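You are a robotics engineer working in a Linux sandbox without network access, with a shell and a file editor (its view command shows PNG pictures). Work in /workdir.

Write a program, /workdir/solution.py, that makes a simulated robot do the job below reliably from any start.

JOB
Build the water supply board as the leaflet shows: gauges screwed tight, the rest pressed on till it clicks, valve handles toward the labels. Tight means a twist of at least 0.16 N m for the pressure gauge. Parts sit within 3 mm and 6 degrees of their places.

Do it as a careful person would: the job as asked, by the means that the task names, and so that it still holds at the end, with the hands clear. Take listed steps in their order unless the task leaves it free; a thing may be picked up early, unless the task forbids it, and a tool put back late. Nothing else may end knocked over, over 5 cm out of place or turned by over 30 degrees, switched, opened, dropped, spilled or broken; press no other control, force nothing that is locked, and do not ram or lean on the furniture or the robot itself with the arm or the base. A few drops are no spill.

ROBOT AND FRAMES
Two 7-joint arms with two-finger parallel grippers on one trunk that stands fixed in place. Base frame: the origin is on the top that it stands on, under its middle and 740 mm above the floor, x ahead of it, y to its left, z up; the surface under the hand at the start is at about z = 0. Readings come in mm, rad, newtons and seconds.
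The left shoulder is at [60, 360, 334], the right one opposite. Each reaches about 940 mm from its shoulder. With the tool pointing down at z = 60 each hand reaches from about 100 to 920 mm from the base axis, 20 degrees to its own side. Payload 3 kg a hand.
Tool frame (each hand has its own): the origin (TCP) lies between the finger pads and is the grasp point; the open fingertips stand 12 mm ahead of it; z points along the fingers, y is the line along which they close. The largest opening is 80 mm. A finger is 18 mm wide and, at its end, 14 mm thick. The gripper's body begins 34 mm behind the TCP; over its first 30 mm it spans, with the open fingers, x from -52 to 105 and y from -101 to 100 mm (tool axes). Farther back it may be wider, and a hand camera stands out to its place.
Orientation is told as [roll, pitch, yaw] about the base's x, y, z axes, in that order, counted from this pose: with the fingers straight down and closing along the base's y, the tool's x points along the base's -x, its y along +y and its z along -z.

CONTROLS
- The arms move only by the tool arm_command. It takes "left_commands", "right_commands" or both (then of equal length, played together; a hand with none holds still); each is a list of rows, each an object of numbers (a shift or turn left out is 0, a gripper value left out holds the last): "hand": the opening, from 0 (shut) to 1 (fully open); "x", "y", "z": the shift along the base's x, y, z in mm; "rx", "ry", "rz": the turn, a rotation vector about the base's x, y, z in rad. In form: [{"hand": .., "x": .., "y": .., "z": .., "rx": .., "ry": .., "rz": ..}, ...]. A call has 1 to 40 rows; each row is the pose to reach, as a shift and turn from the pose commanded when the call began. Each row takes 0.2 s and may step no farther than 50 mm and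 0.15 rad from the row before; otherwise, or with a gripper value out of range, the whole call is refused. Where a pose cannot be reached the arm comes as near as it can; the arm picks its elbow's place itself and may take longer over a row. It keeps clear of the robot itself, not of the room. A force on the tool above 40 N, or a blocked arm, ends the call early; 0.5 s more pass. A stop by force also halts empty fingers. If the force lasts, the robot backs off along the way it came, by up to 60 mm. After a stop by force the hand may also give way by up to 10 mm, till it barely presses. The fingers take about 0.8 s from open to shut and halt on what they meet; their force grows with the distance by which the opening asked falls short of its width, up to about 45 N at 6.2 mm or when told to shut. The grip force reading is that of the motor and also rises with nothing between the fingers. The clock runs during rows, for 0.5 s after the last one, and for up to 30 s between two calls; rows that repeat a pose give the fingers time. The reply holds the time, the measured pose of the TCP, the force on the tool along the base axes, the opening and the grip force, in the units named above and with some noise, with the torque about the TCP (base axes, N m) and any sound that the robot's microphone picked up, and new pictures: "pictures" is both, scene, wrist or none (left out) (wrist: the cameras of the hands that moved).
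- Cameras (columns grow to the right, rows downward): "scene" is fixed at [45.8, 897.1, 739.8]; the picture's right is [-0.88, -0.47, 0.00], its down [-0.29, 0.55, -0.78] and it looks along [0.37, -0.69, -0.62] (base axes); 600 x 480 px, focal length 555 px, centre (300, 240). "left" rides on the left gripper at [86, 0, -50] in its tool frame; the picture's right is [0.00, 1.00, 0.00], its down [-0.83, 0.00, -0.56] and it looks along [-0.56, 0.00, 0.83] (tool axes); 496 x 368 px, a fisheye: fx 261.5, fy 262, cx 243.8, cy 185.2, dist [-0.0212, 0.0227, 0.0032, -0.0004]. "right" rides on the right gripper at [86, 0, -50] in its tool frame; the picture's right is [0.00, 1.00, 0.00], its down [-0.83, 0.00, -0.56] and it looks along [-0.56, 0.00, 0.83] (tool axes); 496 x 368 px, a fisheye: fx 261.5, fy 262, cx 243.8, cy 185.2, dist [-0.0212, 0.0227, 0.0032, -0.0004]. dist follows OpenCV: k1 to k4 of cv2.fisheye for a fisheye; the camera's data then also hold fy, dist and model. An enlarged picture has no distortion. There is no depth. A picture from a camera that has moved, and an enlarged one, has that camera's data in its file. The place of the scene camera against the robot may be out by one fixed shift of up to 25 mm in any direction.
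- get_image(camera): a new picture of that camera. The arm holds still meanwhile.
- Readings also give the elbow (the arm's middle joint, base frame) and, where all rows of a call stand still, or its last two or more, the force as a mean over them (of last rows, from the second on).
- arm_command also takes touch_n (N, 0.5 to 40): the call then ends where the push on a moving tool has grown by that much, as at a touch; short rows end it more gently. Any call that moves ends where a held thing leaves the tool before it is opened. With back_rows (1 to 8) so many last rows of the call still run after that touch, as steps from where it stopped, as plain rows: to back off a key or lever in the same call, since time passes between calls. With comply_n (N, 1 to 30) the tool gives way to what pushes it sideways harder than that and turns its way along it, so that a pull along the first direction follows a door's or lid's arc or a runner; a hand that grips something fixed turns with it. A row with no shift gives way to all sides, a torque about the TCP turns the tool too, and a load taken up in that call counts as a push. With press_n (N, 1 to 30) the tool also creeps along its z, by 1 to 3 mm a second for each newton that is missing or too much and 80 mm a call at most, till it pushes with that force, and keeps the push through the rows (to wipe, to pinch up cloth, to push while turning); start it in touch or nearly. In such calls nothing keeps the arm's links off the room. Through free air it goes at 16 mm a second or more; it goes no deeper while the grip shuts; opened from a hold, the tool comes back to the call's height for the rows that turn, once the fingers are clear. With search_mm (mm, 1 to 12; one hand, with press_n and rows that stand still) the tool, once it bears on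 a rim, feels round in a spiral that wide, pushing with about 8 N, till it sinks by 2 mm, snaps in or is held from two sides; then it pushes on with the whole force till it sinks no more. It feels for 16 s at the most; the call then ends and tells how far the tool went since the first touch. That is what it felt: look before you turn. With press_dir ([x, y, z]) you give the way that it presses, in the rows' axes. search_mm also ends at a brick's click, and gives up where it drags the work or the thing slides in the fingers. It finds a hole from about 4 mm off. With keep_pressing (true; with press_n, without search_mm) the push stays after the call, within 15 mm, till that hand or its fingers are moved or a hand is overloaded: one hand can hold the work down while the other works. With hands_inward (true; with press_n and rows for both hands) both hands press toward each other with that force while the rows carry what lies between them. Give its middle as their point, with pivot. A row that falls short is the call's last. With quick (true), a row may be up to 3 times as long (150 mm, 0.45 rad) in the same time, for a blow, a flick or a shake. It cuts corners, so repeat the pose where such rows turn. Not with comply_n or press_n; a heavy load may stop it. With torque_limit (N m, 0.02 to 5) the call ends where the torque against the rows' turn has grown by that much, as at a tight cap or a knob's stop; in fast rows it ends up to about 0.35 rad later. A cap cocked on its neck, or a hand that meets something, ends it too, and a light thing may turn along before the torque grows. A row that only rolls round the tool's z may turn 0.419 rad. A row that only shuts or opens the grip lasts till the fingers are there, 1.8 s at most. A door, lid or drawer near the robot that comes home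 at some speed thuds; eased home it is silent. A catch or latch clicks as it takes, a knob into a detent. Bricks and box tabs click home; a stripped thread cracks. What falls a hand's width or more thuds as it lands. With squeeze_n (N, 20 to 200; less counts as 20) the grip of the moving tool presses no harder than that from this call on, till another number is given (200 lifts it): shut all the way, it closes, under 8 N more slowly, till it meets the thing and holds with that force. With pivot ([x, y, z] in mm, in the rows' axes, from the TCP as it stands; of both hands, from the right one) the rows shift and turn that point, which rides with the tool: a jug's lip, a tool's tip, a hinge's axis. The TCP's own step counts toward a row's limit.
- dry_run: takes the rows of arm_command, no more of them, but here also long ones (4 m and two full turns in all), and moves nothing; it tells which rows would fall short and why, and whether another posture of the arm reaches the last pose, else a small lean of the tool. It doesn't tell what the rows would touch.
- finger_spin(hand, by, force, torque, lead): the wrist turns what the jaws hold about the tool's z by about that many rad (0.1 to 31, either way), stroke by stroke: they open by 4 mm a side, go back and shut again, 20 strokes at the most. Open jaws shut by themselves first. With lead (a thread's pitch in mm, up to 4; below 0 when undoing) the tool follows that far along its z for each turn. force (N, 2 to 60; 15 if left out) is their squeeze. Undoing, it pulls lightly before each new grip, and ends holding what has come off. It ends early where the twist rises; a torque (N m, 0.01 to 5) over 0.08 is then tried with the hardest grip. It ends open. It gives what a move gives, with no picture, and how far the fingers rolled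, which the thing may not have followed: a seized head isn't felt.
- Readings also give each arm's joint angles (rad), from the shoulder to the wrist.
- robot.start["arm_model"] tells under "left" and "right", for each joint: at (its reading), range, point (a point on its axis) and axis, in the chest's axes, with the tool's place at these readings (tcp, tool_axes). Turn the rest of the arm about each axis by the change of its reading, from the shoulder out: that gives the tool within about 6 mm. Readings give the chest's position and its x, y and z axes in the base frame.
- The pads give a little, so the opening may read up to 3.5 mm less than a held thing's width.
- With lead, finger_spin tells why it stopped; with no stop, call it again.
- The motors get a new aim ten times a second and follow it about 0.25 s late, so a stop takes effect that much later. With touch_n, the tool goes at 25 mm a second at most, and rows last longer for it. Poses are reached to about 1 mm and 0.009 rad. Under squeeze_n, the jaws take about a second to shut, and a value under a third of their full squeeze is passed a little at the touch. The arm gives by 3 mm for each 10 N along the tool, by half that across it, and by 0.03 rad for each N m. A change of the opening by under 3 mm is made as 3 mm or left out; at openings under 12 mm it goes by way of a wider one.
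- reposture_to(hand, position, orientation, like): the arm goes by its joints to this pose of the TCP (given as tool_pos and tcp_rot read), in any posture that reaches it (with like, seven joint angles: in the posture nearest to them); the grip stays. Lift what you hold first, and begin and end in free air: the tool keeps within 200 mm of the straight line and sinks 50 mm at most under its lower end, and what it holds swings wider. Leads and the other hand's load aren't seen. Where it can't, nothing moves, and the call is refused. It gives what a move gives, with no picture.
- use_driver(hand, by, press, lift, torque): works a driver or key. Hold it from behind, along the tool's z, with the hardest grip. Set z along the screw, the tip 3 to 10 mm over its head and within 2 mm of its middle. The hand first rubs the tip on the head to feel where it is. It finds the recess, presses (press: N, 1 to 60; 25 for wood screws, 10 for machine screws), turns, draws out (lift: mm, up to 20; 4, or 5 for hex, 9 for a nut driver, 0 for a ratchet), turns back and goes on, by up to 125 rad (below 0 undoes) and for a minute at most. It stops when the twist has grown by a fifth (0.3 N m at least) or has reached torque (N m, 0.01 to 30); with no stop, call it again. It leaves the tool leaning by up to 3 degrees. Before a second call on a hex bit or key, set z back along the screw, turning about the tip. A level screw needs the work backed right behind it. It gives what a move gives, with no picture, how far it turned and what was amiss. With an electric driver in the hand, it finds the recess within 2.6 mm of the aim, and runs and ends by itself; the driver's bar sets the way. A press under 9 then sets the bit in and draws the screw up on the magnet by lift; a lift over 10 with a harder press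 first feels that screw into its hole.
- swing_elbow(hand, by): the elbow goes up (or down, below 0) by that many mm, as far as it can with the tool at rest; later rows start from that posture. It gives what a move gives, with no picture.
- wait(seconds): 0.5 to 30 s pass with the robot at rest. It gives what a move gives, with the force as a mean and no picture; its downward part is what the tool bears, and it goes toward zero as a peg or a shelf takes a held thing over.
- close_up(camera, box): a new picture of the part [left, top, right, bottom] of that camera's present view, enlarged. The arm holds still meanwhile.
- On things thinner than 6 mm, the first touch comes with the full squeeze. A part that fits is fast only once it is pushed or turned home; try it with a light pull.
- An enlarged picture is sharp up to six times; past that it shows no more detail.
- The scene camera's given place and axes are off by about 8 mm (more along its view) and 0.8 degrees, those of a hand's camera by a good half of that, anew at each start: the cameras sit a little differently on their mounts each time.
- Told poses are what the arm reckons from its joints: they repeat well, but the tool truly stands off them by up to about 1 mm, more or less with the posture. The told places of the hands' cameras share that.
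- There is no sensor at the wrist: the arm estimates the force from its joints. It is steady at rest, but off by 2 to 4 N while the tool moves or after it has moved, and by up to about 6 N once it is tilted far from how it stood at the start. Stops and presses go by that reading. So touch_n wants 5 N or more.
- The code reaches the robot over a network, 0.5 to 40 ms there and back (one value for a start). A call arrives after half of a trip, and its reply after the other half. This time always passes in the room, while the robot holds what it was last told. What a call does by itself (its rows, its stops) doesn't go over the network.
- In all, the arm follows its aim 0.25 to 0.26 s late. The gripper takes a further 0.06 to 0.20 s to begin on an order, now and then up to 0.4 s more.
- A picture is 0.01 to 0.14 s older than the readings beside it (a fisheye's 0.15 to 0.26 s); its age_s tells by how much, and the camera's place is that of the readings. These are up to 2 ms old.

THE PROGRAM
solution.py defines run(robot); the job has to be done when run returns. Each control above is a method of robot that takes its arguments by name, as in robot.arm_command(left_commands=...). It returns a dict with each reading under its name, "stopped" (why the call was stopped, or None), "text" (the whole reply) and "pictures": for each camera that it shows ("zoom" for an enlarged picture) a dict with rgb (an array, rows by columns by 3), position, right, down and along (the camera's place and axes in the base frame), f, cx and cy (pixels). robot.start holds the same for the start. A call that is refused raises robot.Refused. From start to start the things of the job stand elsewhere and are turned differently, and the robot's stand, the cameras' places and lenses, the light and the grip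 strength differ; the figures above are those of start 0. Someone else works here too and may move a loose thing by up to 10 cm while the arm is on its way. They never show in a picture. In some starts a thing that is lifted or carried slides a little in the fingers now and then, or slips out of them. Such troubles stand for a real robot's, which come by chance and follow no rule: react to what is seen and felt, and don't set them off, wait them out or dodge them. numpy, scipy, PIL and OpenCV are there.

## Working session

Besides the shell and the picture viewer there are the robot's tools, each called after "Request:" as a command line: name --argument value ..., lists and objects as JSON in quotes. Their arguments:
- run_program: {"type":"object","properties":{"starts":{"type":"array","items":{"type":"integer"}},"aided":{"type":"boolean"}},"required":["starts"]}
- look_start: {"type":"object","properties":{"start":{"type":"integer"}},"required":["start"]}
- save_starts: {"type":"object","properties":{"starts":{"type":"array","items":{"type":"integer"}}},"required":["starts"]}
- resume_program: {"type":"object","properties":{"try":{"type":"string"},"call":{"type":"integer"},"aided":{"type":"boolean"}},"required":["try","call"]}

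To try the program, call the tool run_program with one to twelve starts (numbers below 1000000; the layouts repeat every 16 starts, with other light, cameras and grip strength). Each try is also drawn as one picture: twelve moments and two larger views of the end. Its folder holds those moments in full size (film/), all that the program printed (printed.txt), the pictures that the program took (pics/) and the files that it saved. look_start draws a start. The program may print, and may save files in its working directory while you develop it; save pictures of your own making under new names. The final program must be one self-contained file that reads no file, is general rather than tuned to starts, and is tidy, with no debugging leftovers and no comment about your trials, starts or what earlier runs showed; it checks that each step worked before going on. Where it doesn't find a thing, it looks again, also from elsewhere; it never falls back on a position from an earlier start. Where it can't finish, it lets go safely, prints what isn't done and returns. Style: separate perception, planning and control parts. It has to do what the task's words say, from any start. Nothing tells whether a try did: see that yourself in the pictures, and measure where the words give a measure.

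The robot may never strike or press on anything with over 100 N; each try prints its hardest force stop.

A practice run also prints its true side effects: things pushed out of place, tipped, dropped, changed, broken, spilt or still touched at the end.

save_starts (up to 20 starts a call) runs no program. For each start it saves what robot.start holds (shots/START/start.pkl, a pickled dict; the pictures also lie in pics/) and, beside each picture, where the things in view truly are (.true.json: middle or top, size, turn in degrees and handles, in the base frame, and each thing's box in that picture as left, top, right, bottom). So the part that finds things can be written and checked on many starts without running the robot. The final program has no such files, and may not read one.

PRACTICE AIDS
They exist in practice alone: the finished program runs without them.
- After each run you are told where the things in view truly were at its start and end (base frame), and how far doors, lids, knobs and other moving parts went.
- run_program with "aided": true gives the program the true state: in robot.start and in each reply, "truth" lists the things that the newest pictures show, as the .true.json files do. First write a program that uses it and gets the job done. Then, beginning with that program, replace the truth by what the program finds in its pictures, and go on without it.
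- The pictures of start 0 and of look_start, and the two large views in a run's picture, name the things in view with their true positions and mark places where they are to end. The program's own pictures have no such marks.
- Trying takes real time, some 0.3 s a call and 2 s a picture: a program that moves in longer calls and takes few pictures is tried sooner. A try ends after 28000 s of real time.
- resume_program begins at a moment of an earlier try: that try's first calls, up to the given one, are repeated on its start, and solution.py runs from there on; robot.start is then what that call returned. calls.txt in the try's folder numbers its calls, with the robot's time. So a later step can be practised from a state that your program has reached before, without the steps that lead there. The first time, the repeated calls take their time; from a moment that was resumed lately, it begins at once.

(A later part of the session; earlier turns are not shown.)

```bash
cd /workdir; ls; ls src dev my | head -150; wc -l src/*.py; ls runs 2>/dev/null | tail -30
```

```text
__pycache__
dev
log.txt
my
pics
runs
shots
solution.py
src
start0
dev:
cal_off.py
cases.py
data.py
ed.py
held.py
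hooks.py
inject.py
inject2.py
inject3.py
j2.sh
jb.py
k1.py
lg.py
lib.py
mk.sh
odd.py
prof.py
r1.py
r2.py
sheet.py
slips.py
sumj.sh
sv.py
synth.py
t_a1.py
t_a2.py
t_b1.py
t_b2.py
t_b3.py
t_b4.py
t_b5.py
t_b6.py
t_b7.py
t_c1.py
t_c10.py
t_c11.py
t_c12.py
t_c2.py
t_c3.py
t_c4.py
t_c5.py
t_c6.py
t_c7.py
t_c8.py
t_c9.py
t_cal.py
t_d1.py
t_f1.py
t_g1.py
t_g10.py
t_g2.py
t_g3.py
t_g4.py
t_g5.py
t_g6.py
t_g7.py
t_g8.py
t_g9.py
t_h1.py
t_h2.py
t_h3.py
t_h4.py
t_j1.py
t_j2.py
t_j3.py
t_j4.py
t_j5.py
t_j6.py
t_j7.py
t_k.py
t_k1.py
t_k2.py
t_k3.py
t_k4.py
t_k5.py
t_k6.py
t_k7.py
t_l1.py
t_m1.py
t_p1.py
t_p10.py
t_p11.py
t_p2.py
t_p3.py
t_p4.py
t_p5.py
t_p6.py
t_p7.py
t_p8.py
t_p9.py
t_q1.py
t_q10.py
t_q11.py
t_q2.py
t_q3.py
t_q4.py
t_q5.py
t_q6.py
t_q7.py
t_q8.py
t_q9.py
t_r1.py
t_r2.py
t_s.py
t_u1.py
t_u10.py
t_u11.py
t_u2.py
t_u3.py
t_u4.py
t_u5.py
t_u6.py
t_u7.py
t_u8.py
t_u9.py
t_w1.py
t_w2.py
t_w3.py
t_w4.py
t_w5.py
t_w6.py
t_w7.py
t_w8.py
t_x1.py
t_x10.py
t_x2.py
t_x3.py
t_x4.py
t_x5.py
t_x6.py
t_x7.py
t_x8.py
t_x9.py
t_y1.py
t_y2.py
t_y3.py
t_z1.py
t_z2.py
t_z3.py
t_z4.py
t_z5.py
t_z6.py
t_z7.py
t_z8.py
t_z9.py
v1.py
v2.py
v3.py
x1.py
    14 src/00_head.py
   185 src/10_geometry.py
   235 src/20_models.py
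    87 src/25_kinematics.py
   259 src/30_vision.py
   379 src/35_perception.py
   669 src/40_planning.py
   259 src/50_control.py
   602 src/60_job.py
  2689 total
037_start77
037_start79
038_start80
038_start82
038_start83
038_start84
038_start85
038_start87
038_start88
038_start89
038_start90
038_start91
038_start93
038_start95
039_start100
039_start101
039_start102
039_start103
039_start104
039_start105
039_start106
039_start107
039_start96
039_start97
039_start98
039_start99
040_start81
040_start86
040_start92
040_start94
```

```bash
cd /workdir; cp my/solution_v12.py solution.py; cat src/00_head.py src/10_geometry.py src/20_models.py
```

```text
"""Builds the water supply board: headers into their clips, then end stops and gauges, then valves.

Lengths are in mm, angles in rad and poses are 4 x 4 matrices in the base frame.
The file runs from the general to the particular: geometry, models, perception, planning, control, job.
"""
import copy
import itertools
from dataclasses import dataclass, field, replace
from functools import lru_cache

import cv2
import numpy as np
from scipy.sparse.csgraph import dijkstra
from scipy.spatial.transform import Rotation


# ======================================================================================================
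# Geometry
# ======================================================================================================

EX, EY, UP = np.eye(3)
DEG = np.pi / 180


def unit(v):
    v = np.asarray(v, float)
    return v / (np.linalg.norm(v, axis=-1, keepdims=True) + 1e-12)


def pose(position=(0, 0, 0), axes=None):
    T = np.eye(4)
    T[:3, 3] = position
    if axes is not None:
        T[:3, :3] = axes
    return T


def shift(x=0.0, y=0.0, z=0.0):
    return pose((x, y, z))


def turn(axis, angle):
    return pose(axes=Rotation.from_rotvec(np.asarray(axis, float) * angle).as_matrix())


def nudge(six):
    """The pose of a shift and a rotation vector."""
    return pose(six[:3], Rotation.from_rotvec(six[3:6]).as_matrix())


def axes_from(z, x):
    """Axes with this z, and with x as near as can be to the given one."""
    z = unit(z)
    x = unit(x - z * np.dot(x, z))
    return np.stack([x, np.cross(z, x), z], 1)


def inverse(T):
    return pose(-T[:3, :3].T @ T[:3, 3], T[:3, :3].T)


def carry(T, points):
    """Points moved by a pose, or by each pose of a stack."""
    points = np.asarray(points, float)
    if points.ndim == 1:
        return T[..., :3, :3] @ points + T[..., :3, 3]
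    return points @ np.swapaxes(T[..., :3, :3], -1, -2) + T[..., None, :3, 3]


def heading(direction):
    return np.arctan2(direction[1], direction[0])


def angle_between(a, b):
    return np.arccos(np.clip(unit(a) @ unit(b), -1, 1))


def difference(A, B):
    """The shift and the rotation vector, in base axes, that lead from pose A to pose B."""
    return B[:3, 3] - A[:3, 3], Rotation.from_matrix(B[:3, :3] @ A[:3, :3].T).as_rotvec()


def roll_pitch_yaw(T):
    yaw = heading(T[:3, 0])
    R = turn(UP, -yaw) @ T
    return np.array([np.arctan2(-R[1, 2], R[1, 1]), np.arctan2(-R[2, 0], R[0, 0]), yaw])


def ramp(value, low, high):
    return np.clip((value - low) / (high - low), 0, 1)


@dataclass
class Solid:
    """A convex piece: its corners give its outline, a box or a cylinder round it gives its bulk."""
    colour: str
    corners: np.ndarray
    frame: np.ndarray
    half: np.ndarray
    is_round: bool

    def moved(self, T):
        return Solid(self.colour, carry(T, self.corners), T @ self.frame, self.half, self.is_round)

    def skin(self, spacing):
        """Points spread over the surface of the bulk."""
        ticks = [np.linspace(-h, h, int(np.ceil(2 * h / spacing)) + 1) for h in self.half]
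        grid = np.stack(np.meshgrid(*ticks), -1).reshape(-1, 3)
        grid = grid[np.isclose(np.abs(grid), self.half).any(1)]
        if self.is_round:
            grid[:, :2] = unit(grid[:, :2]) * np.abs(grid[:, :2]).max(1, keepdims=True)
        return carry(self.frame, grid)


def block(colour, x, y, z):
    """A box given by its extent along each axis."""
    low, high = np.array([x, y, z], float).T
    return Solid(colour, np.array(list(itertools.product(x, y, z)), float), pose((low + high) / 2),
                 (high - low) / 2, False)


def lathe(colour, *profile, sides=24):
    """A solid of revolution about z, given by (z, radius) pairs."""
    angles = (np.arange(sides) + 0.5) * 2 * np.pi / sides
    corners = np.array([(r * np.cos(a), r * np.sin(a), z) for z, r in profile for a in angles])
    heights, radii = np.array(profile, float).T
    half = np.array([radii.max(), radii.max(), np.ptp(heights) / 2])
    return Solid(colour, corners, shift(z=heights.min() + half[2]), half, True)


class Body:
    """A union of solids."""

    def __init__(self, solids):
        self.solids = list(solids)
        self.frames = np.array([s.frame for s in self.solids]).reshape(-1, 4, 4)
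        self.halves = np.array([s.half for s in self.solids]).reshape(-1, 3)
        self.is_round = np.array([s.is_round for s in self.solids], bool)
        self.centres = self.frames[:, :3, 3]

    def __add__(self, other):
        return Body(self.solids + other.solids)

    def moved(self, T):
        return Body(s.moved(T) for s in self.solids)

    def grown(self, border):
        return Body(replace(s, half=s.half + border) for s in self.solids)

    def near(self, point, reach):
        gaps = np.linalg.norm(self.centres - point, axis=1) - np.linalg.norm(self.halves, axis=1)
        return Body(itertools.compress(self.solids, gaps < reach))

    def in_line(self, eye, point, reach):
        """The solids that the eye sees within reach of a point: before, beside or behind it."""
        rays, sight = self.centres - eye, point - eye
        sizes = np.arcsin((np.linalg.norm(self.halves, axis=1) / np.linalg.norm(rays, axis=1)).clip(0, 1))
        apart = np.arccos((unit(rays) @ unit(sight)).clip(-1, 1)) - sizes
        return Body(itertools.compress(self.solids, apart < np.arctan(reach / np.linalg.norm(sight))))

    def corners(self):
        return np.concatenate([s.corners for s in self.solids])

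    def skin(self, spacing):
        return np.concatenate([s.skin(spacing) for s in self.solids])

    def distance(self, points, reach=60.0):
        """The signed distance from each point to the bulk; exact up to reach."""
        flat = np.ascontiguousarray(points.reshape(-1, 3).T, np.float32)
        nearest = np.full(flat.shape[1], reach, np.float32)
        extents = np.einsum('kij,kj->ki', np.abs(self.frames[:, :3, :3]), self.halves) + reach
        low, high = (self.centres - extents).astype(np.float32), (self.centres + extents).astype(np.float32)
        for k in np.flatnonzero(((high > flat.min(1, initial=np.inf)) & (low < flat.max(1, initial=-np.inf))).all(1)):
            close = np.flatnonzero(((flat > low[k, :, None]) & (flat < high[k, :, None])).all(0))
            if len(close):
                axes = self.frames[k, :3, :3].T.astype(np.float32)
                x, y, z = np.abs(axes @ (flat[:, close] - self.centres[k, :, None].astype(np.float32)))
                hx, hy, hz = self.halves[k].astype(np.float32)
                gaps = np.array((np.hypot(x, y) - hx, z - hz) if self.is_round[k] else (x - hx, y - hy, z - hz))
                gap = np.sqrt((np.maximum(gaps, 0) ** 2).sum(0)) + np.minimum(gaps.max(0), 0)
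                nearest[close] = np.minimum(nearest[close], gap)
        return nearest.reshape(points.shape[:-1])

    def blocks(self, eye, points):
        """Whether the box round any solid lies between the eye and each point."""
        flat = points.reshape(-1, 3)
        rays = (flat - eye).astype(np.float32)
        hidden = np.zeros(len(flat), bool)
        for frame, half in zip(self.frames, self.halves):
            start = carry(inverse(frame), eye)
            if (np.abs(start) > half).any():
                steps = frame[:3, :3].T.astype(np.float32) @ rays.T + np.float32(1e-6)
                a, b = (((side * half - start).astype(np.float32)[:, None] / steps) for side in (-1, 1))
                entry, leave = np.minimum(a, b).max(0), np.maximum(a, b).min(0)
                hidden |= (entry < leave) & (entry < 1) & (entry > 0)
        return hidden.reshape(points.shape[:-1])


NOTHING = Body([])


# ======================================================================================================
# Models: the parts, the workplace and the robot
# ======================================================================================================

# A fitting's frame has its origin in the mouth (a gauge's: the end of the thread) and z along its axis.
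# A valve's handle stands out along x. A header's frame has its origin under its middle, z along the
# stubs and y toward the coloured end, like the board's.
STUB_Y = (48, -12, -72, -132)
PORT_Y = 118
STUB_TOP, PORT_TOP = 64, 46
ROW_X = {'blue': -56, 'red': 56}
VALVE_STUBS = {'red': (0, 2), 'blue': (0, 2, 3)}
BOARD_TOP, CLIP_FLOOR = 18, 30
GAUGE_PITCH, GAUGE_TORQUE, GAUGE_TURNS = 1.4, 0.3, 12.0
ALONG_X, ALONG_Y = turn(EY, np.pi / 2), turn(EX, -np.pi / 2)


def bar(colour, start, end):
    """A length of a header's octagonal bar."""
    radius = 14 / np.cos(np.pi / 8)
    return lathe(colour, (start, radius), (end, radius), sides=8).moved(shift(z=14) @ ALONG_Y)


def header_body(colour):
    cuts = (-172, -102, -42, 18, 83, 148)
    solids = [bar('brass', a, b) for a, b in zip(cuts, cuts[1:])] + [bar(colour, 148, 172)]
    solids += [block(colour, (-4, 4), (y - 10, y + 10), (28, 28.2)) for y in (83, 18, -42, -102)]
    solids.append(lathe('brass', (28, 11), (PORT_TOP, 11)).moved(shift(y=PORT_Y)))
    for y in STUB_Y:
        solids.append(lathe('brass', (28, 11.2), (34, 11.2), sides=6).moved(shift(y=y) @ turn(UP, np.pi / 6)))
        solids.append(lathe('copper', (34, 8), (62.5, 8), (STUB_TOP, 6.7)).moved(shift(y=y)))
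    return Body(solids)


SOCKET = [lathe('bore', (-0.1, 8), (0, 8)), lathe('grey', (0, 11.1), (2.4, 11.1)),
          lathe('brass', (2.4, 11.4), (3, 12), (22, 12))]


def valve_body(colour):
    return Body(SOCKET + [lathe('brass', (22, 12), (29, 13.2), (35, 13.5), (41, 13), (46, 11)),
                          lathe('brass', (46, 10.8), (63.4, 10.8)),
                          lathe('brass', (63.4, 5.9), (78, 5.9)),
                          lathe('brass', (13, 4), (21, 4), sides=12).moved(shift(z=35) @ ALONG_X),
                          block(colour, (21.3, 29.3), (-18.3, 18.3), (29.7, 40.5))])


STOP_BODY = Body(SOCKET + [lathe('brass', (22, 12.3), (26, 12.2), (31, 8.3))])
GAUGE_BODY = Body([lathe('brass', (0, 6.4), (13, 6.4)),
                   lathe('brass', (13, 7.6), (21, 7.6)),
                   lathe('black', (21, 23), (22, 24), (43, 24), (44, 23)),
                   lathe('white', (44, 21.8), (44.1, 21.8))])


def all_round(count, *orientations):
    return [turn(UP, yaw) @ R for R in orientations for yaw in np.arange(count) * 2 * np.pi / count]


@dataclass(eq=False)
class Kind:
    """A kind of part.

    colours says how much each colour counts in recognising it; a match must reach least_score by its colours
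    and least_certainty by its outline. rests are the ways it comes to lie and leans the turns that may come
    on top. upright is the point and width of the hold from above by which it is fitted. The other ways to hold
    it are (point, width, merit): grips close across its axis and pinches along it.
    """
    name: str
    body: Body
    colours: dict
    least_score: float
    least_certainty: float
    rests: list
    leans: list
    upright: tuple
    grips: list
    pinches: list
    is_round: bool = False

    def __post_init__(self):
        corners = self.body.corners()
        self.middle = (corners.min(0) + corners.max(0)) / 2
        self.radius = np.linalg.norm(corners - self.middle, axis=1).max()
        self.height = corners[:, 2].max()
        skin = self.body.skin(12)
        self.samples = skin[np.unique(np.round(skin / 16), axis=0, return_index=True)[1]]


def stretch(width, *heights, merit=0.0):
    """Ways to hold a part on its axis, each a little worse than the one before."""
    return [((0, 0, z), width, merit - 0.25 * rank) for rank, z in enumerate(heights)]


STANDING, HEAD_DOWN = np.eye(4), turn(EY, np.pi)
VALVE_ON_SIDE = [turn(EY, 94 * DEG) @ turn(UP, side * 104 * DEG) for side in (1, -1)]
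VALVE_ON_HANDLE = [turn(EY, tilt * DEG) for tilt in (122, 58)]
HEADERS = {colour: Kind(f'{colour} header', header_body(colour), {'brass': 1, 'copper': 1, colour: 2}, 200, 0.3,
                        all_round(144, STANDING), [turn(EY, roll * DEG) for roll in (0, 45, -45, 91, -91)],
                        ((0, STUB_Y[1], 50.5), 16), [((0, STUB_Y[1], 50.5), 16, 0.0)], [])
           for colour in ROW_X}
VALVES = {colour: Kind(f'{colour} valve', valve_body(colour), {'brass': 1, colour: 3}, 140, 0.38,
                       all_round(24, *VALVE_ON_SIDE, *VALVE_ON_HANDLE) + all_round(12, STANDING),
                       [turn(EX, end + lean) for end in (0, np.pi) for lean in (0, 0.3, -0.3)],
                       ((0, 0, 58), 24), stretch(24, 14, 10, 6, 55, 59) + stretch(11.6, 76, merit=-1.25),
                       [((26, y, 35), 12, -3.0) for y in (-10, 10)])
          for colour in ROW_X}
STOP = Kind('end stop', STOP_BODY, {'brass': 1, 'bore': 1}, 15, 0.45,
            all_round(12, ALONG_X, turn(EY, 130 * DEG)) + [STANDING, HEAD_DOWN], [],
            ((0, 0, 24), 24), stretch(24, 7, 11, 15) + stretch(24, 21, 3, merit=-3),
            stretch(31, 15.5, merit=-3), is_round=True)
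GAUGE = Kind('gauge', GAUGE_BODY, {'black': 1, 'white': 1, 'brass': 2}, 100, 0.38,
             all_round(12, ALONG_X, turn(EY, 50 * DEG)) + [STANDING, HEAD_DOWN], [],
             ((0, 0, 35), 48), stretch(48, 27, 23, 32) + stretch(48, 40, merit=-4) + stretch(13, 6, merit=-6),
             stretch(44, 22, merit=-3), is_round=True)
FITTINGS = (*VALVES.values(), GAUGE, STOP)
KINDS_OF_PART = (*HEADERS.values(), *FITTINGS)


@dataclass(eq=False)
class Part:
    kind: Kind
    pose: np.ndarray
    certainty: float = 1.0

    @property
    def body(self):
        return self.kind.body.moved(self.pose)

    @property
    def centre(self):
        return carry(self.pose, self.kind.middle)


@dataclass(eq=False)
class Place:
    """Where a part belongs: its row, and its pose and the top of what it goes on, in that row's header."""
    name: str
    kind: Kind
    row: str
    seat: np.ndarray
    rim: float


def stub_place(kind, row, k):
    return Place(f'{kind.name} on stub {k + 1} of the {row} header', kind, row,
                 shift(0, STUB_Y[k], 42.5) @ turn(UP, np.pi), STUB_TOP)


def gauge_place(row):
    return Place(f'gauge on the {row} header', GAUGE, row, shift(0, PORT_Y, 37), PORT_TOP)


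# The leaflet's steps, in its order. The row next to the leaflet comes last, which keeps the gap between them open.
STEPS = ([Place(f'{row} header', HEADERS[row], row, np.eye(4), 20) for row in ROW_X],
         [place for row in ROW_X
          for place in (*(stub_place(STOP, row, k) for k in range(4) if k not in VALVE_STUBS[row]), gauge_place(row))],
         [stub_place(VALVES[row], row, k) for row in ROW_X for k in VALVE_STUBS[row]])
PLACES = sum(STEPS, [])
HEADER_PLACES = {place.row: place for place in STEPS[0]}


def label(colour, x, y, length):
    return block(colour, (x - 9, x + 9), (y - length / 2, y + length / 2), (BOARD_TOP + 0.4, BOARD_TOP + 0.5))


BOARD_LABELS = Body([label(colour if k in VALVE_STUBS[colour] else 'paper', x - 42, y, 46)
                     for colour, x in ROW_X.items() for k, y in enumerate(STUB_Y)]
                    + [label(colour, x - 36, 145, 60) for colour, x in ROW_X.items()])
BOARD_BASE = Body([block('wood', (-115, 115), (-205, 205), (0, BOARD_TOP))]
                  + [block(colour, (x - 20.5, x + 20.5), (y - 8, y + 8), (BOARD_TOP, 50))
                     for colour, x in ROW_X.items() for y in (83, -102)]
                  + [block('grey', (x - 16, x + 16), (y - 4, y + 4), (BOARD_TOP, 48))
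                     for x in ROW_X.values() for y in (176.4, -176.4)])
PEGBOARD_TOP = 9
PEGBOARD_PLATE = Body([block('wood', (-133, 133), (-100, 100), (0, PEGBOARD_TOP))])
PEGBOARD = PEGBOARD_PLATE + Body(
    lathe('wood', (PEGBOARD_TOP, radius), (21, radius), sides=12).moved(shift(x, y))
    for x, radius, ys in ((-99, 7, (-66, 0, 66)), (-33, 7, (0, 66)), (33, 7, (-66, 0, 66)), (99, 16, (-66, 66)))
    for y in ys)

# The bench in the board's frame. The leaflet is a plinth, a sheet and its prop, with room for how they may stand.
BENCH_LOW, BENCH_HIGH = np.array([-390, -620]), np.array([460, 620])
BENCH_TOP = Body([block('', (-390, 460), (-620, 620), (-40, 0))])
LEAFLET = Body([block('grey', (205, 415), (-225, 225), (0, 61)),
                block('grey', (-10, 18), (-228, 228), (0, 305)).moved(shift(221, 0, 62) @ turn(EY, 31 * DEG)),
                block('grey', (-10, 110), (-170, 170), (0, 300)).moved(shift(221, 0, 62) @ turn(EY, 27 * DEG))])
NEXT_BENCH = Body([block('grey', (520, 1200), (-1000, 1000), (0, 400))])


FINGERTIP = 12
OPEN_PADS = Body(block('black', (-8.8, 8.8), ys, (-4.6, 10.2)) for ys in ((-49.7, -40.3), (40.3, 49.7)))


def hand_body(opening):
    """The hand in the tool frame, the four solids of its fingers first."""
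    solids = []
    for side in (1, -1):
        def across(a, b):
            return sorted((side * (opening / 2 + a), side * (opening / 2 + b)))
        solids += [block('grey', (-9, 9), across(0, 15), (-7, 12)), block('grey', (-11, 11), across(9, 26), (-34, -7))]
    return Body(solids + [block('grey', (-18, 18), (-101, 101), (-50, -34)),
                          block('grey', (-31, 31), (-102, 102), (-110, -50)),
                          block('grey', (-52, -24), (-19, 19), (-78, -38)),
                          block('grey', (66, 105), (-17, 17), (-84, -43)),
                          block('grey', (28, 90), (-17, 17), (-104, -72))])


# Each arm in Craig's convention, its joint ranges, and balls (x, y, z, radius) that cover each link.
HANDS = ('left', 'right')
SIDE = {'left': 1, 'right': -1}
OTHER = {'left': 'right', 'right': 'left'}
LINK_LENGTH = (0, 0, 0, 82.5, -82.5, 0, 88)
LINK_OFFSET = (334, 0, 316, 0, 384, 0, 0)
LINK_TWIST = np.array([0, -90, 90, 90, -90, 90, 90]) * DEG
JOINT_ZERO = np.array([0, 0, 0, 0, 0, np.pi, 0])
JOINT_LOW = np.array([-2.862, -1.727, -2.862, 0.105, -2.862, -0.575, -3.647])
JOINT_HIGH = np.array([2.862, 1.727, 2.862, 3.036, 2.862, 3.124, 2.076])
JOINT_SLACK = np.array([0.08, 0.08, 0.08, 0.13, 0.08, 0.08, 0.08])
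FLANGE_TO_TOOL = shift(z=207.3) @ turn(UP, np.pi)
LINK_BALLS = {
    2: [(0, 0, 65, 65), (0, 0, -65, 65), (0, -90, 0, 65), (0, -160, 0, 62)],
    3: [(0, 0, -80, 62), (30, 0, -30, 62), (82, 50, 0, 62), (82, -50, 0, 62)],
    4: [(-50, 45, 0, 62), (-82, 95, 0, 62)],
    5: [(0, 0, -220, 62), (0, 0, -165, 70), (0, 70, -110, 45), (0, -70, -110, 45), (0, 80, -55, 45),
        (0, -80, -55, 45), (0, 70, 0, 60), (0, -70, 0, 60)],
    6: [(0, 0, 0, 60), (88, 35, 0, 58), (88, -15, 0, 58)],
    7: [(0, 0, 70, 52), (0, 55, 72, 38), (0, -55, 72, 38)],
    8: [(0, y, z, radius) for y in (-80, -40, 0, 40, 80) for z, radius in ((-82, 42), (-52, 30))]
       + [(-38, 0, -58, 28), (86, 0, -62, 30), (55, 0, -88, 28)]
       + [(0, y, -6, 24) for y in (-48, -16, 16, 48)]}
MAST = Body([block('grey', (-110, 48), (-32, 32), (0, 1000)), lathe('grey', (0, 50), (40, 50))])
ARM_FOOT = Body([lathe('grey', (0, 74), (70, 74)), lathe('grey', (70, 64), (280, 64)),
                 lathe('grey', (200, 80), (395, 80)), block('grey', (-160, 20), (-95, 95), (0, 25)),
                 block('grey', (-160, 0), (-75, 75), (25, 130))])
```

```bash
cd /workdir; cat src/30_vision.py
```

```text
# ======================================================================================================
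# Perception: pictures, colours and the fitting of models
# ======================================================================================================

@dataclass
class Calibration:
    """What is learnt about a camera: how it sits off its mount, and its colour cast."""
    offset: np.ndarray = field(default_factory=lambda: np.zeros(6))
    cast: np.ndarray = field(default_factory=lambda: np.zeros(3))


class View:
    """A hand camera's picture, with the tool's pose at the time, and the robot as it then stood in the way."""

    def __init__(self, picture, tool, calibration, cover=NOTHING):
        self.rgb = np.ascontiguousarray(picture['rgb'])
        self.tool, self.calibration, self.cover = tool, calibration, cover
        self.focal = np.array([picture['f'], picture.get('fy', picture['f'])], float)
        self.middle = np.array([picture['cx'], picture['cy']], float) - 0.5
        self.lens = picture.get('dist') if picture.get('model') == 'fisheye' else None
        self.size = np.array(self.rgb.shape[1::-1])
        self.level = np.log(np.median(self.rgb[::4, ::4, 1]) + 6.0)
        self.update()

    def update(self):
        self.frame = self.tool @ CAMERA_MOUNT @ nudge(self.calibration.offset)
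        self.eye = self.frame[:3, 3]

    def uncovered(self):
        view = copy.copy(self)
        view.cover = NOTHING
        return view

    def project(self, points):
        q = (points - self.eye) @ self.frame[:3, :3]
        if self.lens is None:
            return q[..., :2] / np.maximum(q[..., 2:], 1e-3) * self.focal + self.middle
        angle = np.minimum(np.arctan2(np.linalg.norm(q[..., :2], axis=-1), q[..., 2]), 1.6)
        radius = angle * np.polyval([*self.lens[::-1], 1], angle ** 2)
        return unit(q[..., :2]) * radius[..., None] * self.focal + self.middle

    def shows(self, points, border=2):
        uv = self.project(points)
        return ((uv >= border) & (uv <= self.size - 1 - border)).all(-1)

    def hides(self, points):
        return self.cover.blocks(self.eye, points)

    def grain(self, point):
        """The size of a pixel at that point."""
        return np.linalg.norm(point - self.eye) / self.focal[0]

    def sample(self, points, blur=0.0):
        """The colours at a two-dimensional array of points, blurred by so many pixels."""
        uv = self.project(points).astype(np.float32)
        rgb = cv2.GaussianBlur(self.rgb, (0, 0), blur) if blur > 0.5 else self.rgb
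        return cv2.remap(rgb, uv[..., 0], uv[..., 1], cv2.INTER_LINEAR, borderMode=cv2.BORDER_REPLICATE)

    def colours(self, points, blur=0.0):
        return classify(self.sample(points, blur), self.calibration.cast, self.level)


def classify(rgb, cast, level):
    """How much each pixel looks like each material, from 0 to 1."""
    logs = np.log(rgb + np.float32(6)) - cast.astype(np.float32)
    red, yellow = logs[..., 0] - logs[..., 1], logs[..., 1] - logs[..., 2]
    light = logs[..., 1] - np.float32(level)
    glare = ramp(rgb[..., 0].astype(np.float32), 235, 252)
    plain = ramp(np.hypot(red, yellow), 0.45, 0.2)
    brass = ramp(yellow - red + 0.15 * glare, 0.18, 0.42) * ramp(yellow + 0.3 * glare, 0.3, 0.5)
    return {'brass': brass,
            'bore': np.maximum(brass, ramp(light, -0.4, -1.0)),
            'copper': ramp(red, 0.3, 0.45) * ramp(yellow, 0.12, 0.3) * ramp(yellow - red, 0.35, 0.15),
            'red': ramp(red - 0.8 * yellow, 0.2, 0.5),
            'blue': ramp(-red - yellow, 0.25, 0.55),
            'wood': ramp(red + yellow, 0.15, 0.35) * ramp(red + yellow, 0.95, 0.7),
            'black': ramp(light, 0.0, -0.9) * plain,
            'white': ramp(light, -0.1, 0.5) * plain,
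            'paper': ramp(red + yellow, 0.42, 0.12)}


def outlines(body, eye, project):
    """The solids from far to near, boards first, each with the corners on its outline and their projections."""
    found = []
    depth = np.linalg.norm(body.centres - eye, axis=1) + [1e4 * (s.colour == 'wood') for s in body.solids]
    for k in np.argsort(-depth):
        solid = body.solids[k]
        flat = project(solid.corners)
        hull = cv2.convexHull(flat.astype(np.float32), returnPoints=False)[:, 0]
        found.append((solid, solid.corners[hull], flat[hull]))
    return found


def outline_points(body, others, view, spacing):
    """Points on the visible colour edges of a body: place, outward direction, colours inside and outside."""
    middle = body.centres.mean(0)
    ahead, size = middle - view.eye, np.linalg.norm(body.corners() - middle, axis=1).max()
    axes = axes_from(ahead, view.frame[:3, 0])

    def project(points):
        q = (points - view.eye) @ axes
        return q[:, :2] / np.maximum(q[:, 2:], 1.0) * np.linalg.norm(ahead)

    drawn = outlines(body + others.in_line(view.eye, middle, 1.5 * size), view.eye, project)
    own = {id(solid) for solid in body.solids}
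    points, outward, owner = [], [], []
    for k, (solid, corners, flat) in enumerate(drawn):
        if id(solid) in own and solid.colour != 'grey':
            run = np.cumsum(np.linalg.norm(np.roll(flat, -1, 0) - flat, axis=1))
            marks = np.arange(spacing / 2, run[-1], spacing)
            side = np.searchsorted(run, marks)
            part = (run[side] - marks) / np.diff(run, prepend=0)[side]
            start, end = corners[side], corners[(side + 1) % len(corners)]
            points.append(end + (start - end) * part[:, None])
            outward.append(unit(np.cross(end - start, points[-1] - view.eye)))
            owner += [k] * len(marks)
    points, outward, owner = np.concatenate(points), np.concatenate(outward), np.array(owner)
    probes = project(np.concatenate([points - 0.2 * outward, points + 0.7 * outward]))
    front = np.full(len(probes), -1)
    for k, (_, _, flat) in enumerate(drawn):
        sides = np.roll(flat, -1, 0) - flat
        normals = np.stack([sides[:, 1], -sides[:, 0]], 1)
        front[(probes @ normals.T <= (normals * flat).sum(1)).all(1)] = k
    inner, outer = front.reshape(2, -1)
    names = np.array([solid.colour for solid, _, _ in drawn] + [''])
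    keep = (inner <= owner) & (outer < owner) & (names[outer] != names[owner]) & view.shows(points, 4)
    keep &= ~view.hides(points)
    return points[keep], outward[keep], names[owner[keep]], names[outer[keep]]


@dataclass
class Edges:
    """Outline points of a model, and where a picture shows the matching edges."""
    view: View
    points: np.ndarray
    pixels: np.ndarray
    normals: np.ndarray
    strength: np.ndarray
    noise: float

    def misfit(self, motion):
        """How far each point lies from its edge once the model has made this motion."""
        return ((self.view.project(carry(motion, self.points)) - self.pixels) * self.normals).sum(1)


DARK_RIM = 0.35  # Brass darkens toward its outline, and so looks this much smaller than it is.


def find_edges(body, others, view, span, spacing):
    """Looks for the edge of each outline point within span of it."""
    grain = view.grain(body.centres.mean(0))
    points, outward, inside, outside = outline_points(body, others, view, max(spacing, 1.5 * grain))
    if len(points) < 6:
        return None
    step, width = max(0.5 * grain, span / 12), 4
    count = int(np.ceil(span / step)) + 1
    offsets = np.arange(0.5 - count - width, count + width) * step
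    seen = view.colours(points[:, None] + outward[:, None] * offsets[:, None], max(0.6, 0.6 * step / grain))
    profile = np.zeros((len(points), len(offsets)), np.float32)
    for colour, likeness in seen.items():
        profile[inside == colour] += likeness[inside == colour]
        profile[outside == colour] -= likeness[outside == colour]
    profile[np.isin(outside, list(seen))] /= 2
    kernel = np.array([[0.15, 0.25, 0.3, 0.3, -0.3, -0.3, -0.25, -0.15]], np.float32)
    drop = cv2.filter2D(profile, -1, kernel)[:, width:width + 2 * count + 1]
    places = np.arange(-count, count + 1) * step
    best = np.argmax((drop * (1 - 0.3 * (places / places[-1]) ** 2))[:, 1:-1], 1) + 1
    before, peak, after = (drop[np.arange(len(best)), best + k] for k in (-1, 0, 1))
    between = np.clip(0.5 * (after - before) / np.maximum(2 * peak - before - after, 1e-3), -1, 1)
    edge = points + outward * (places[best] + between * step + DARK_RIM * (inside == 'brass'))[:, None]
    along = np.cross(outward, unit(points - view.eye))
    pixels = view.project(edge)
    tangent, across = view.project(edge + along) - pixels, view.project(edge + outward) - pixels
    normals = np.stack([tangent[:, 1], -tangent[:, 0]], 1)
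    normals /= (normals * across).sum(1, keepdims=True)
    return Edges(view, points, pixels, normals, np.clip(peak, 0, 1), np.hypot(0.3, 0.5 * grain))


def solve(misfit, weights, scale, start, spread, rounds=3):
    """Robust Gauss-Newton steps from start; spread says how far each unknown is expected from zero."""
    x, deltas = start.copy(), np.diag(np.minimum(spread, 1.0) * 1e-3)
    slope = np.stack([(misfit(x + d) - misfit(x)) / d.sum() for d in deltas], 1)
    for _ in range(rounds):
        residual = misfit(x)
        w = weights / (1 + (residual / scale) ** 2)
        x -= np.linalg.solve(slope.T * w @ slope + np.diag(spread ** -2.0),
                             slope.T @ (w * residual) + x / spread ** 2)
    return x


def edge_weights(edges, span):
    """The weight of each edge, and the misfit at which it counts half."""
    weights = np.concatenate([ramp(e.strength, 0.1, 0.6) / e.noise ** 2 / 6 for e in edges])
    scale = np.concatenate([np.full(len(e.points), max(e.noise, span / 4)) for e in edges])
    return weights, scale


def agreement(edges, motion):
    """The share of the outline that the picture confirms."""
    close = ramp(np.abs(edges.misfit(motion)), 3 * edges.noise + 0.3, edges.noise + 0.3)
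    return float(np.mean(close * ramp(edges.strength, 0.1, 0.4)))


def fit_pose(body, T, views, others, spread, spans=(6, 4, 2.5, 1.5), axes=None):
    """Fits a body to the edges in the views, starting at pose T.

    spread is the leeway along and about the given axes (else the base's), about the body's middle.
    Several views may each be a little off, as the arms are. Returns the pose and how well the views agree.
    """
    pivot = pose(carry(T, body.centres.mean(0)), axes)
    local = inverse(pivot) @ T
    spacing = max(1.5, np.ptp(body.corners(), axis=0).max() / 60)
    spread = np.r_[spread, np.full(2 * len(views), 0.3 if len(views) > 1 else 0.001)]

    def placed(x, k):
        return pose(views[k].frame[:3, :2] @ x[6 + 2 * k:8 + 2 * k]) @ pivot @ nudge(x) @ local

    x, score = np.zeros(len(spread)), 0.0
    for span in spans:
        found = {k: find_edges(body.moved(placed(x, k)), others, view, span, spacing) for k, view in enumerate(views)}
        edges = {k: e for k, e in found.items() if e}
        if not edges:
            break
        back = {k: inverse(placed(x, k)) for k in edges}
        x = solve(lambda y: np.concatenate([e.misfit(placed(y, k) @ back[k]) for k, e in edges.items()]),
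                  *edge_weights(edges.values(), span), x, spread)
        score = np.average([agreement(e, placed(x, k) @ back[k]) for k, e in edges.items()],
                           weights=[len(e.points) for e in edges.values()])
    return pivot @ nudge(x) @ local, score


class Plan:
    """A square of a level plane, as a grid on which pictures and models are compared."""

    def __init__(self, centre, half, step):
        self.centre, self.step, self.count = np.asarray(centre, float), step, int(np.ceil(half / step))
        ticks = np.arange(-self.count, self.count + 1) * step
        self.points = self.centre + np.stack([*np.meshgrid(ticks, ticks), np.zeros((len(ticks),) * 2)], -1)

    def cell(self, points, eye):
        """Where the rays from the eye through the points meet the grid, in cells from its middle."""
        rays = points - eye
        hits = eye[:2] + rays[..., :2] * (self.centre[2] - eye[2]) / np.minimum(rays[..., 2:], -1.0)
        return (hits - self.centre[:2]) / self.step

    def draw(self, body, eye, palette, count=None):
        """A picture of a body on the grid, with a channel for each colour of the palette."""
        count = self.count if count is None else count
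        canvas = np.zeros((2 * count + 1, 2 * count + 1, len(palette)), np.uint8)
        for solid, _, flat in outlines(body, eye, lambda points: self.cell(points, eye)):
            paint = [1 if solid.colour == colour or colour == 'any' else 0 for colour in palette]
            cv2.fillConvexPoly(canvas, np.round(np.clip(flat + count, -2000, 2000) * 16).astype(np.int32),
                               paint, shift=4)
        return canvas

    def colours(self, view):
        return view.colours(self.points, 0.4 * self.step / view.grain(self.centre))
```

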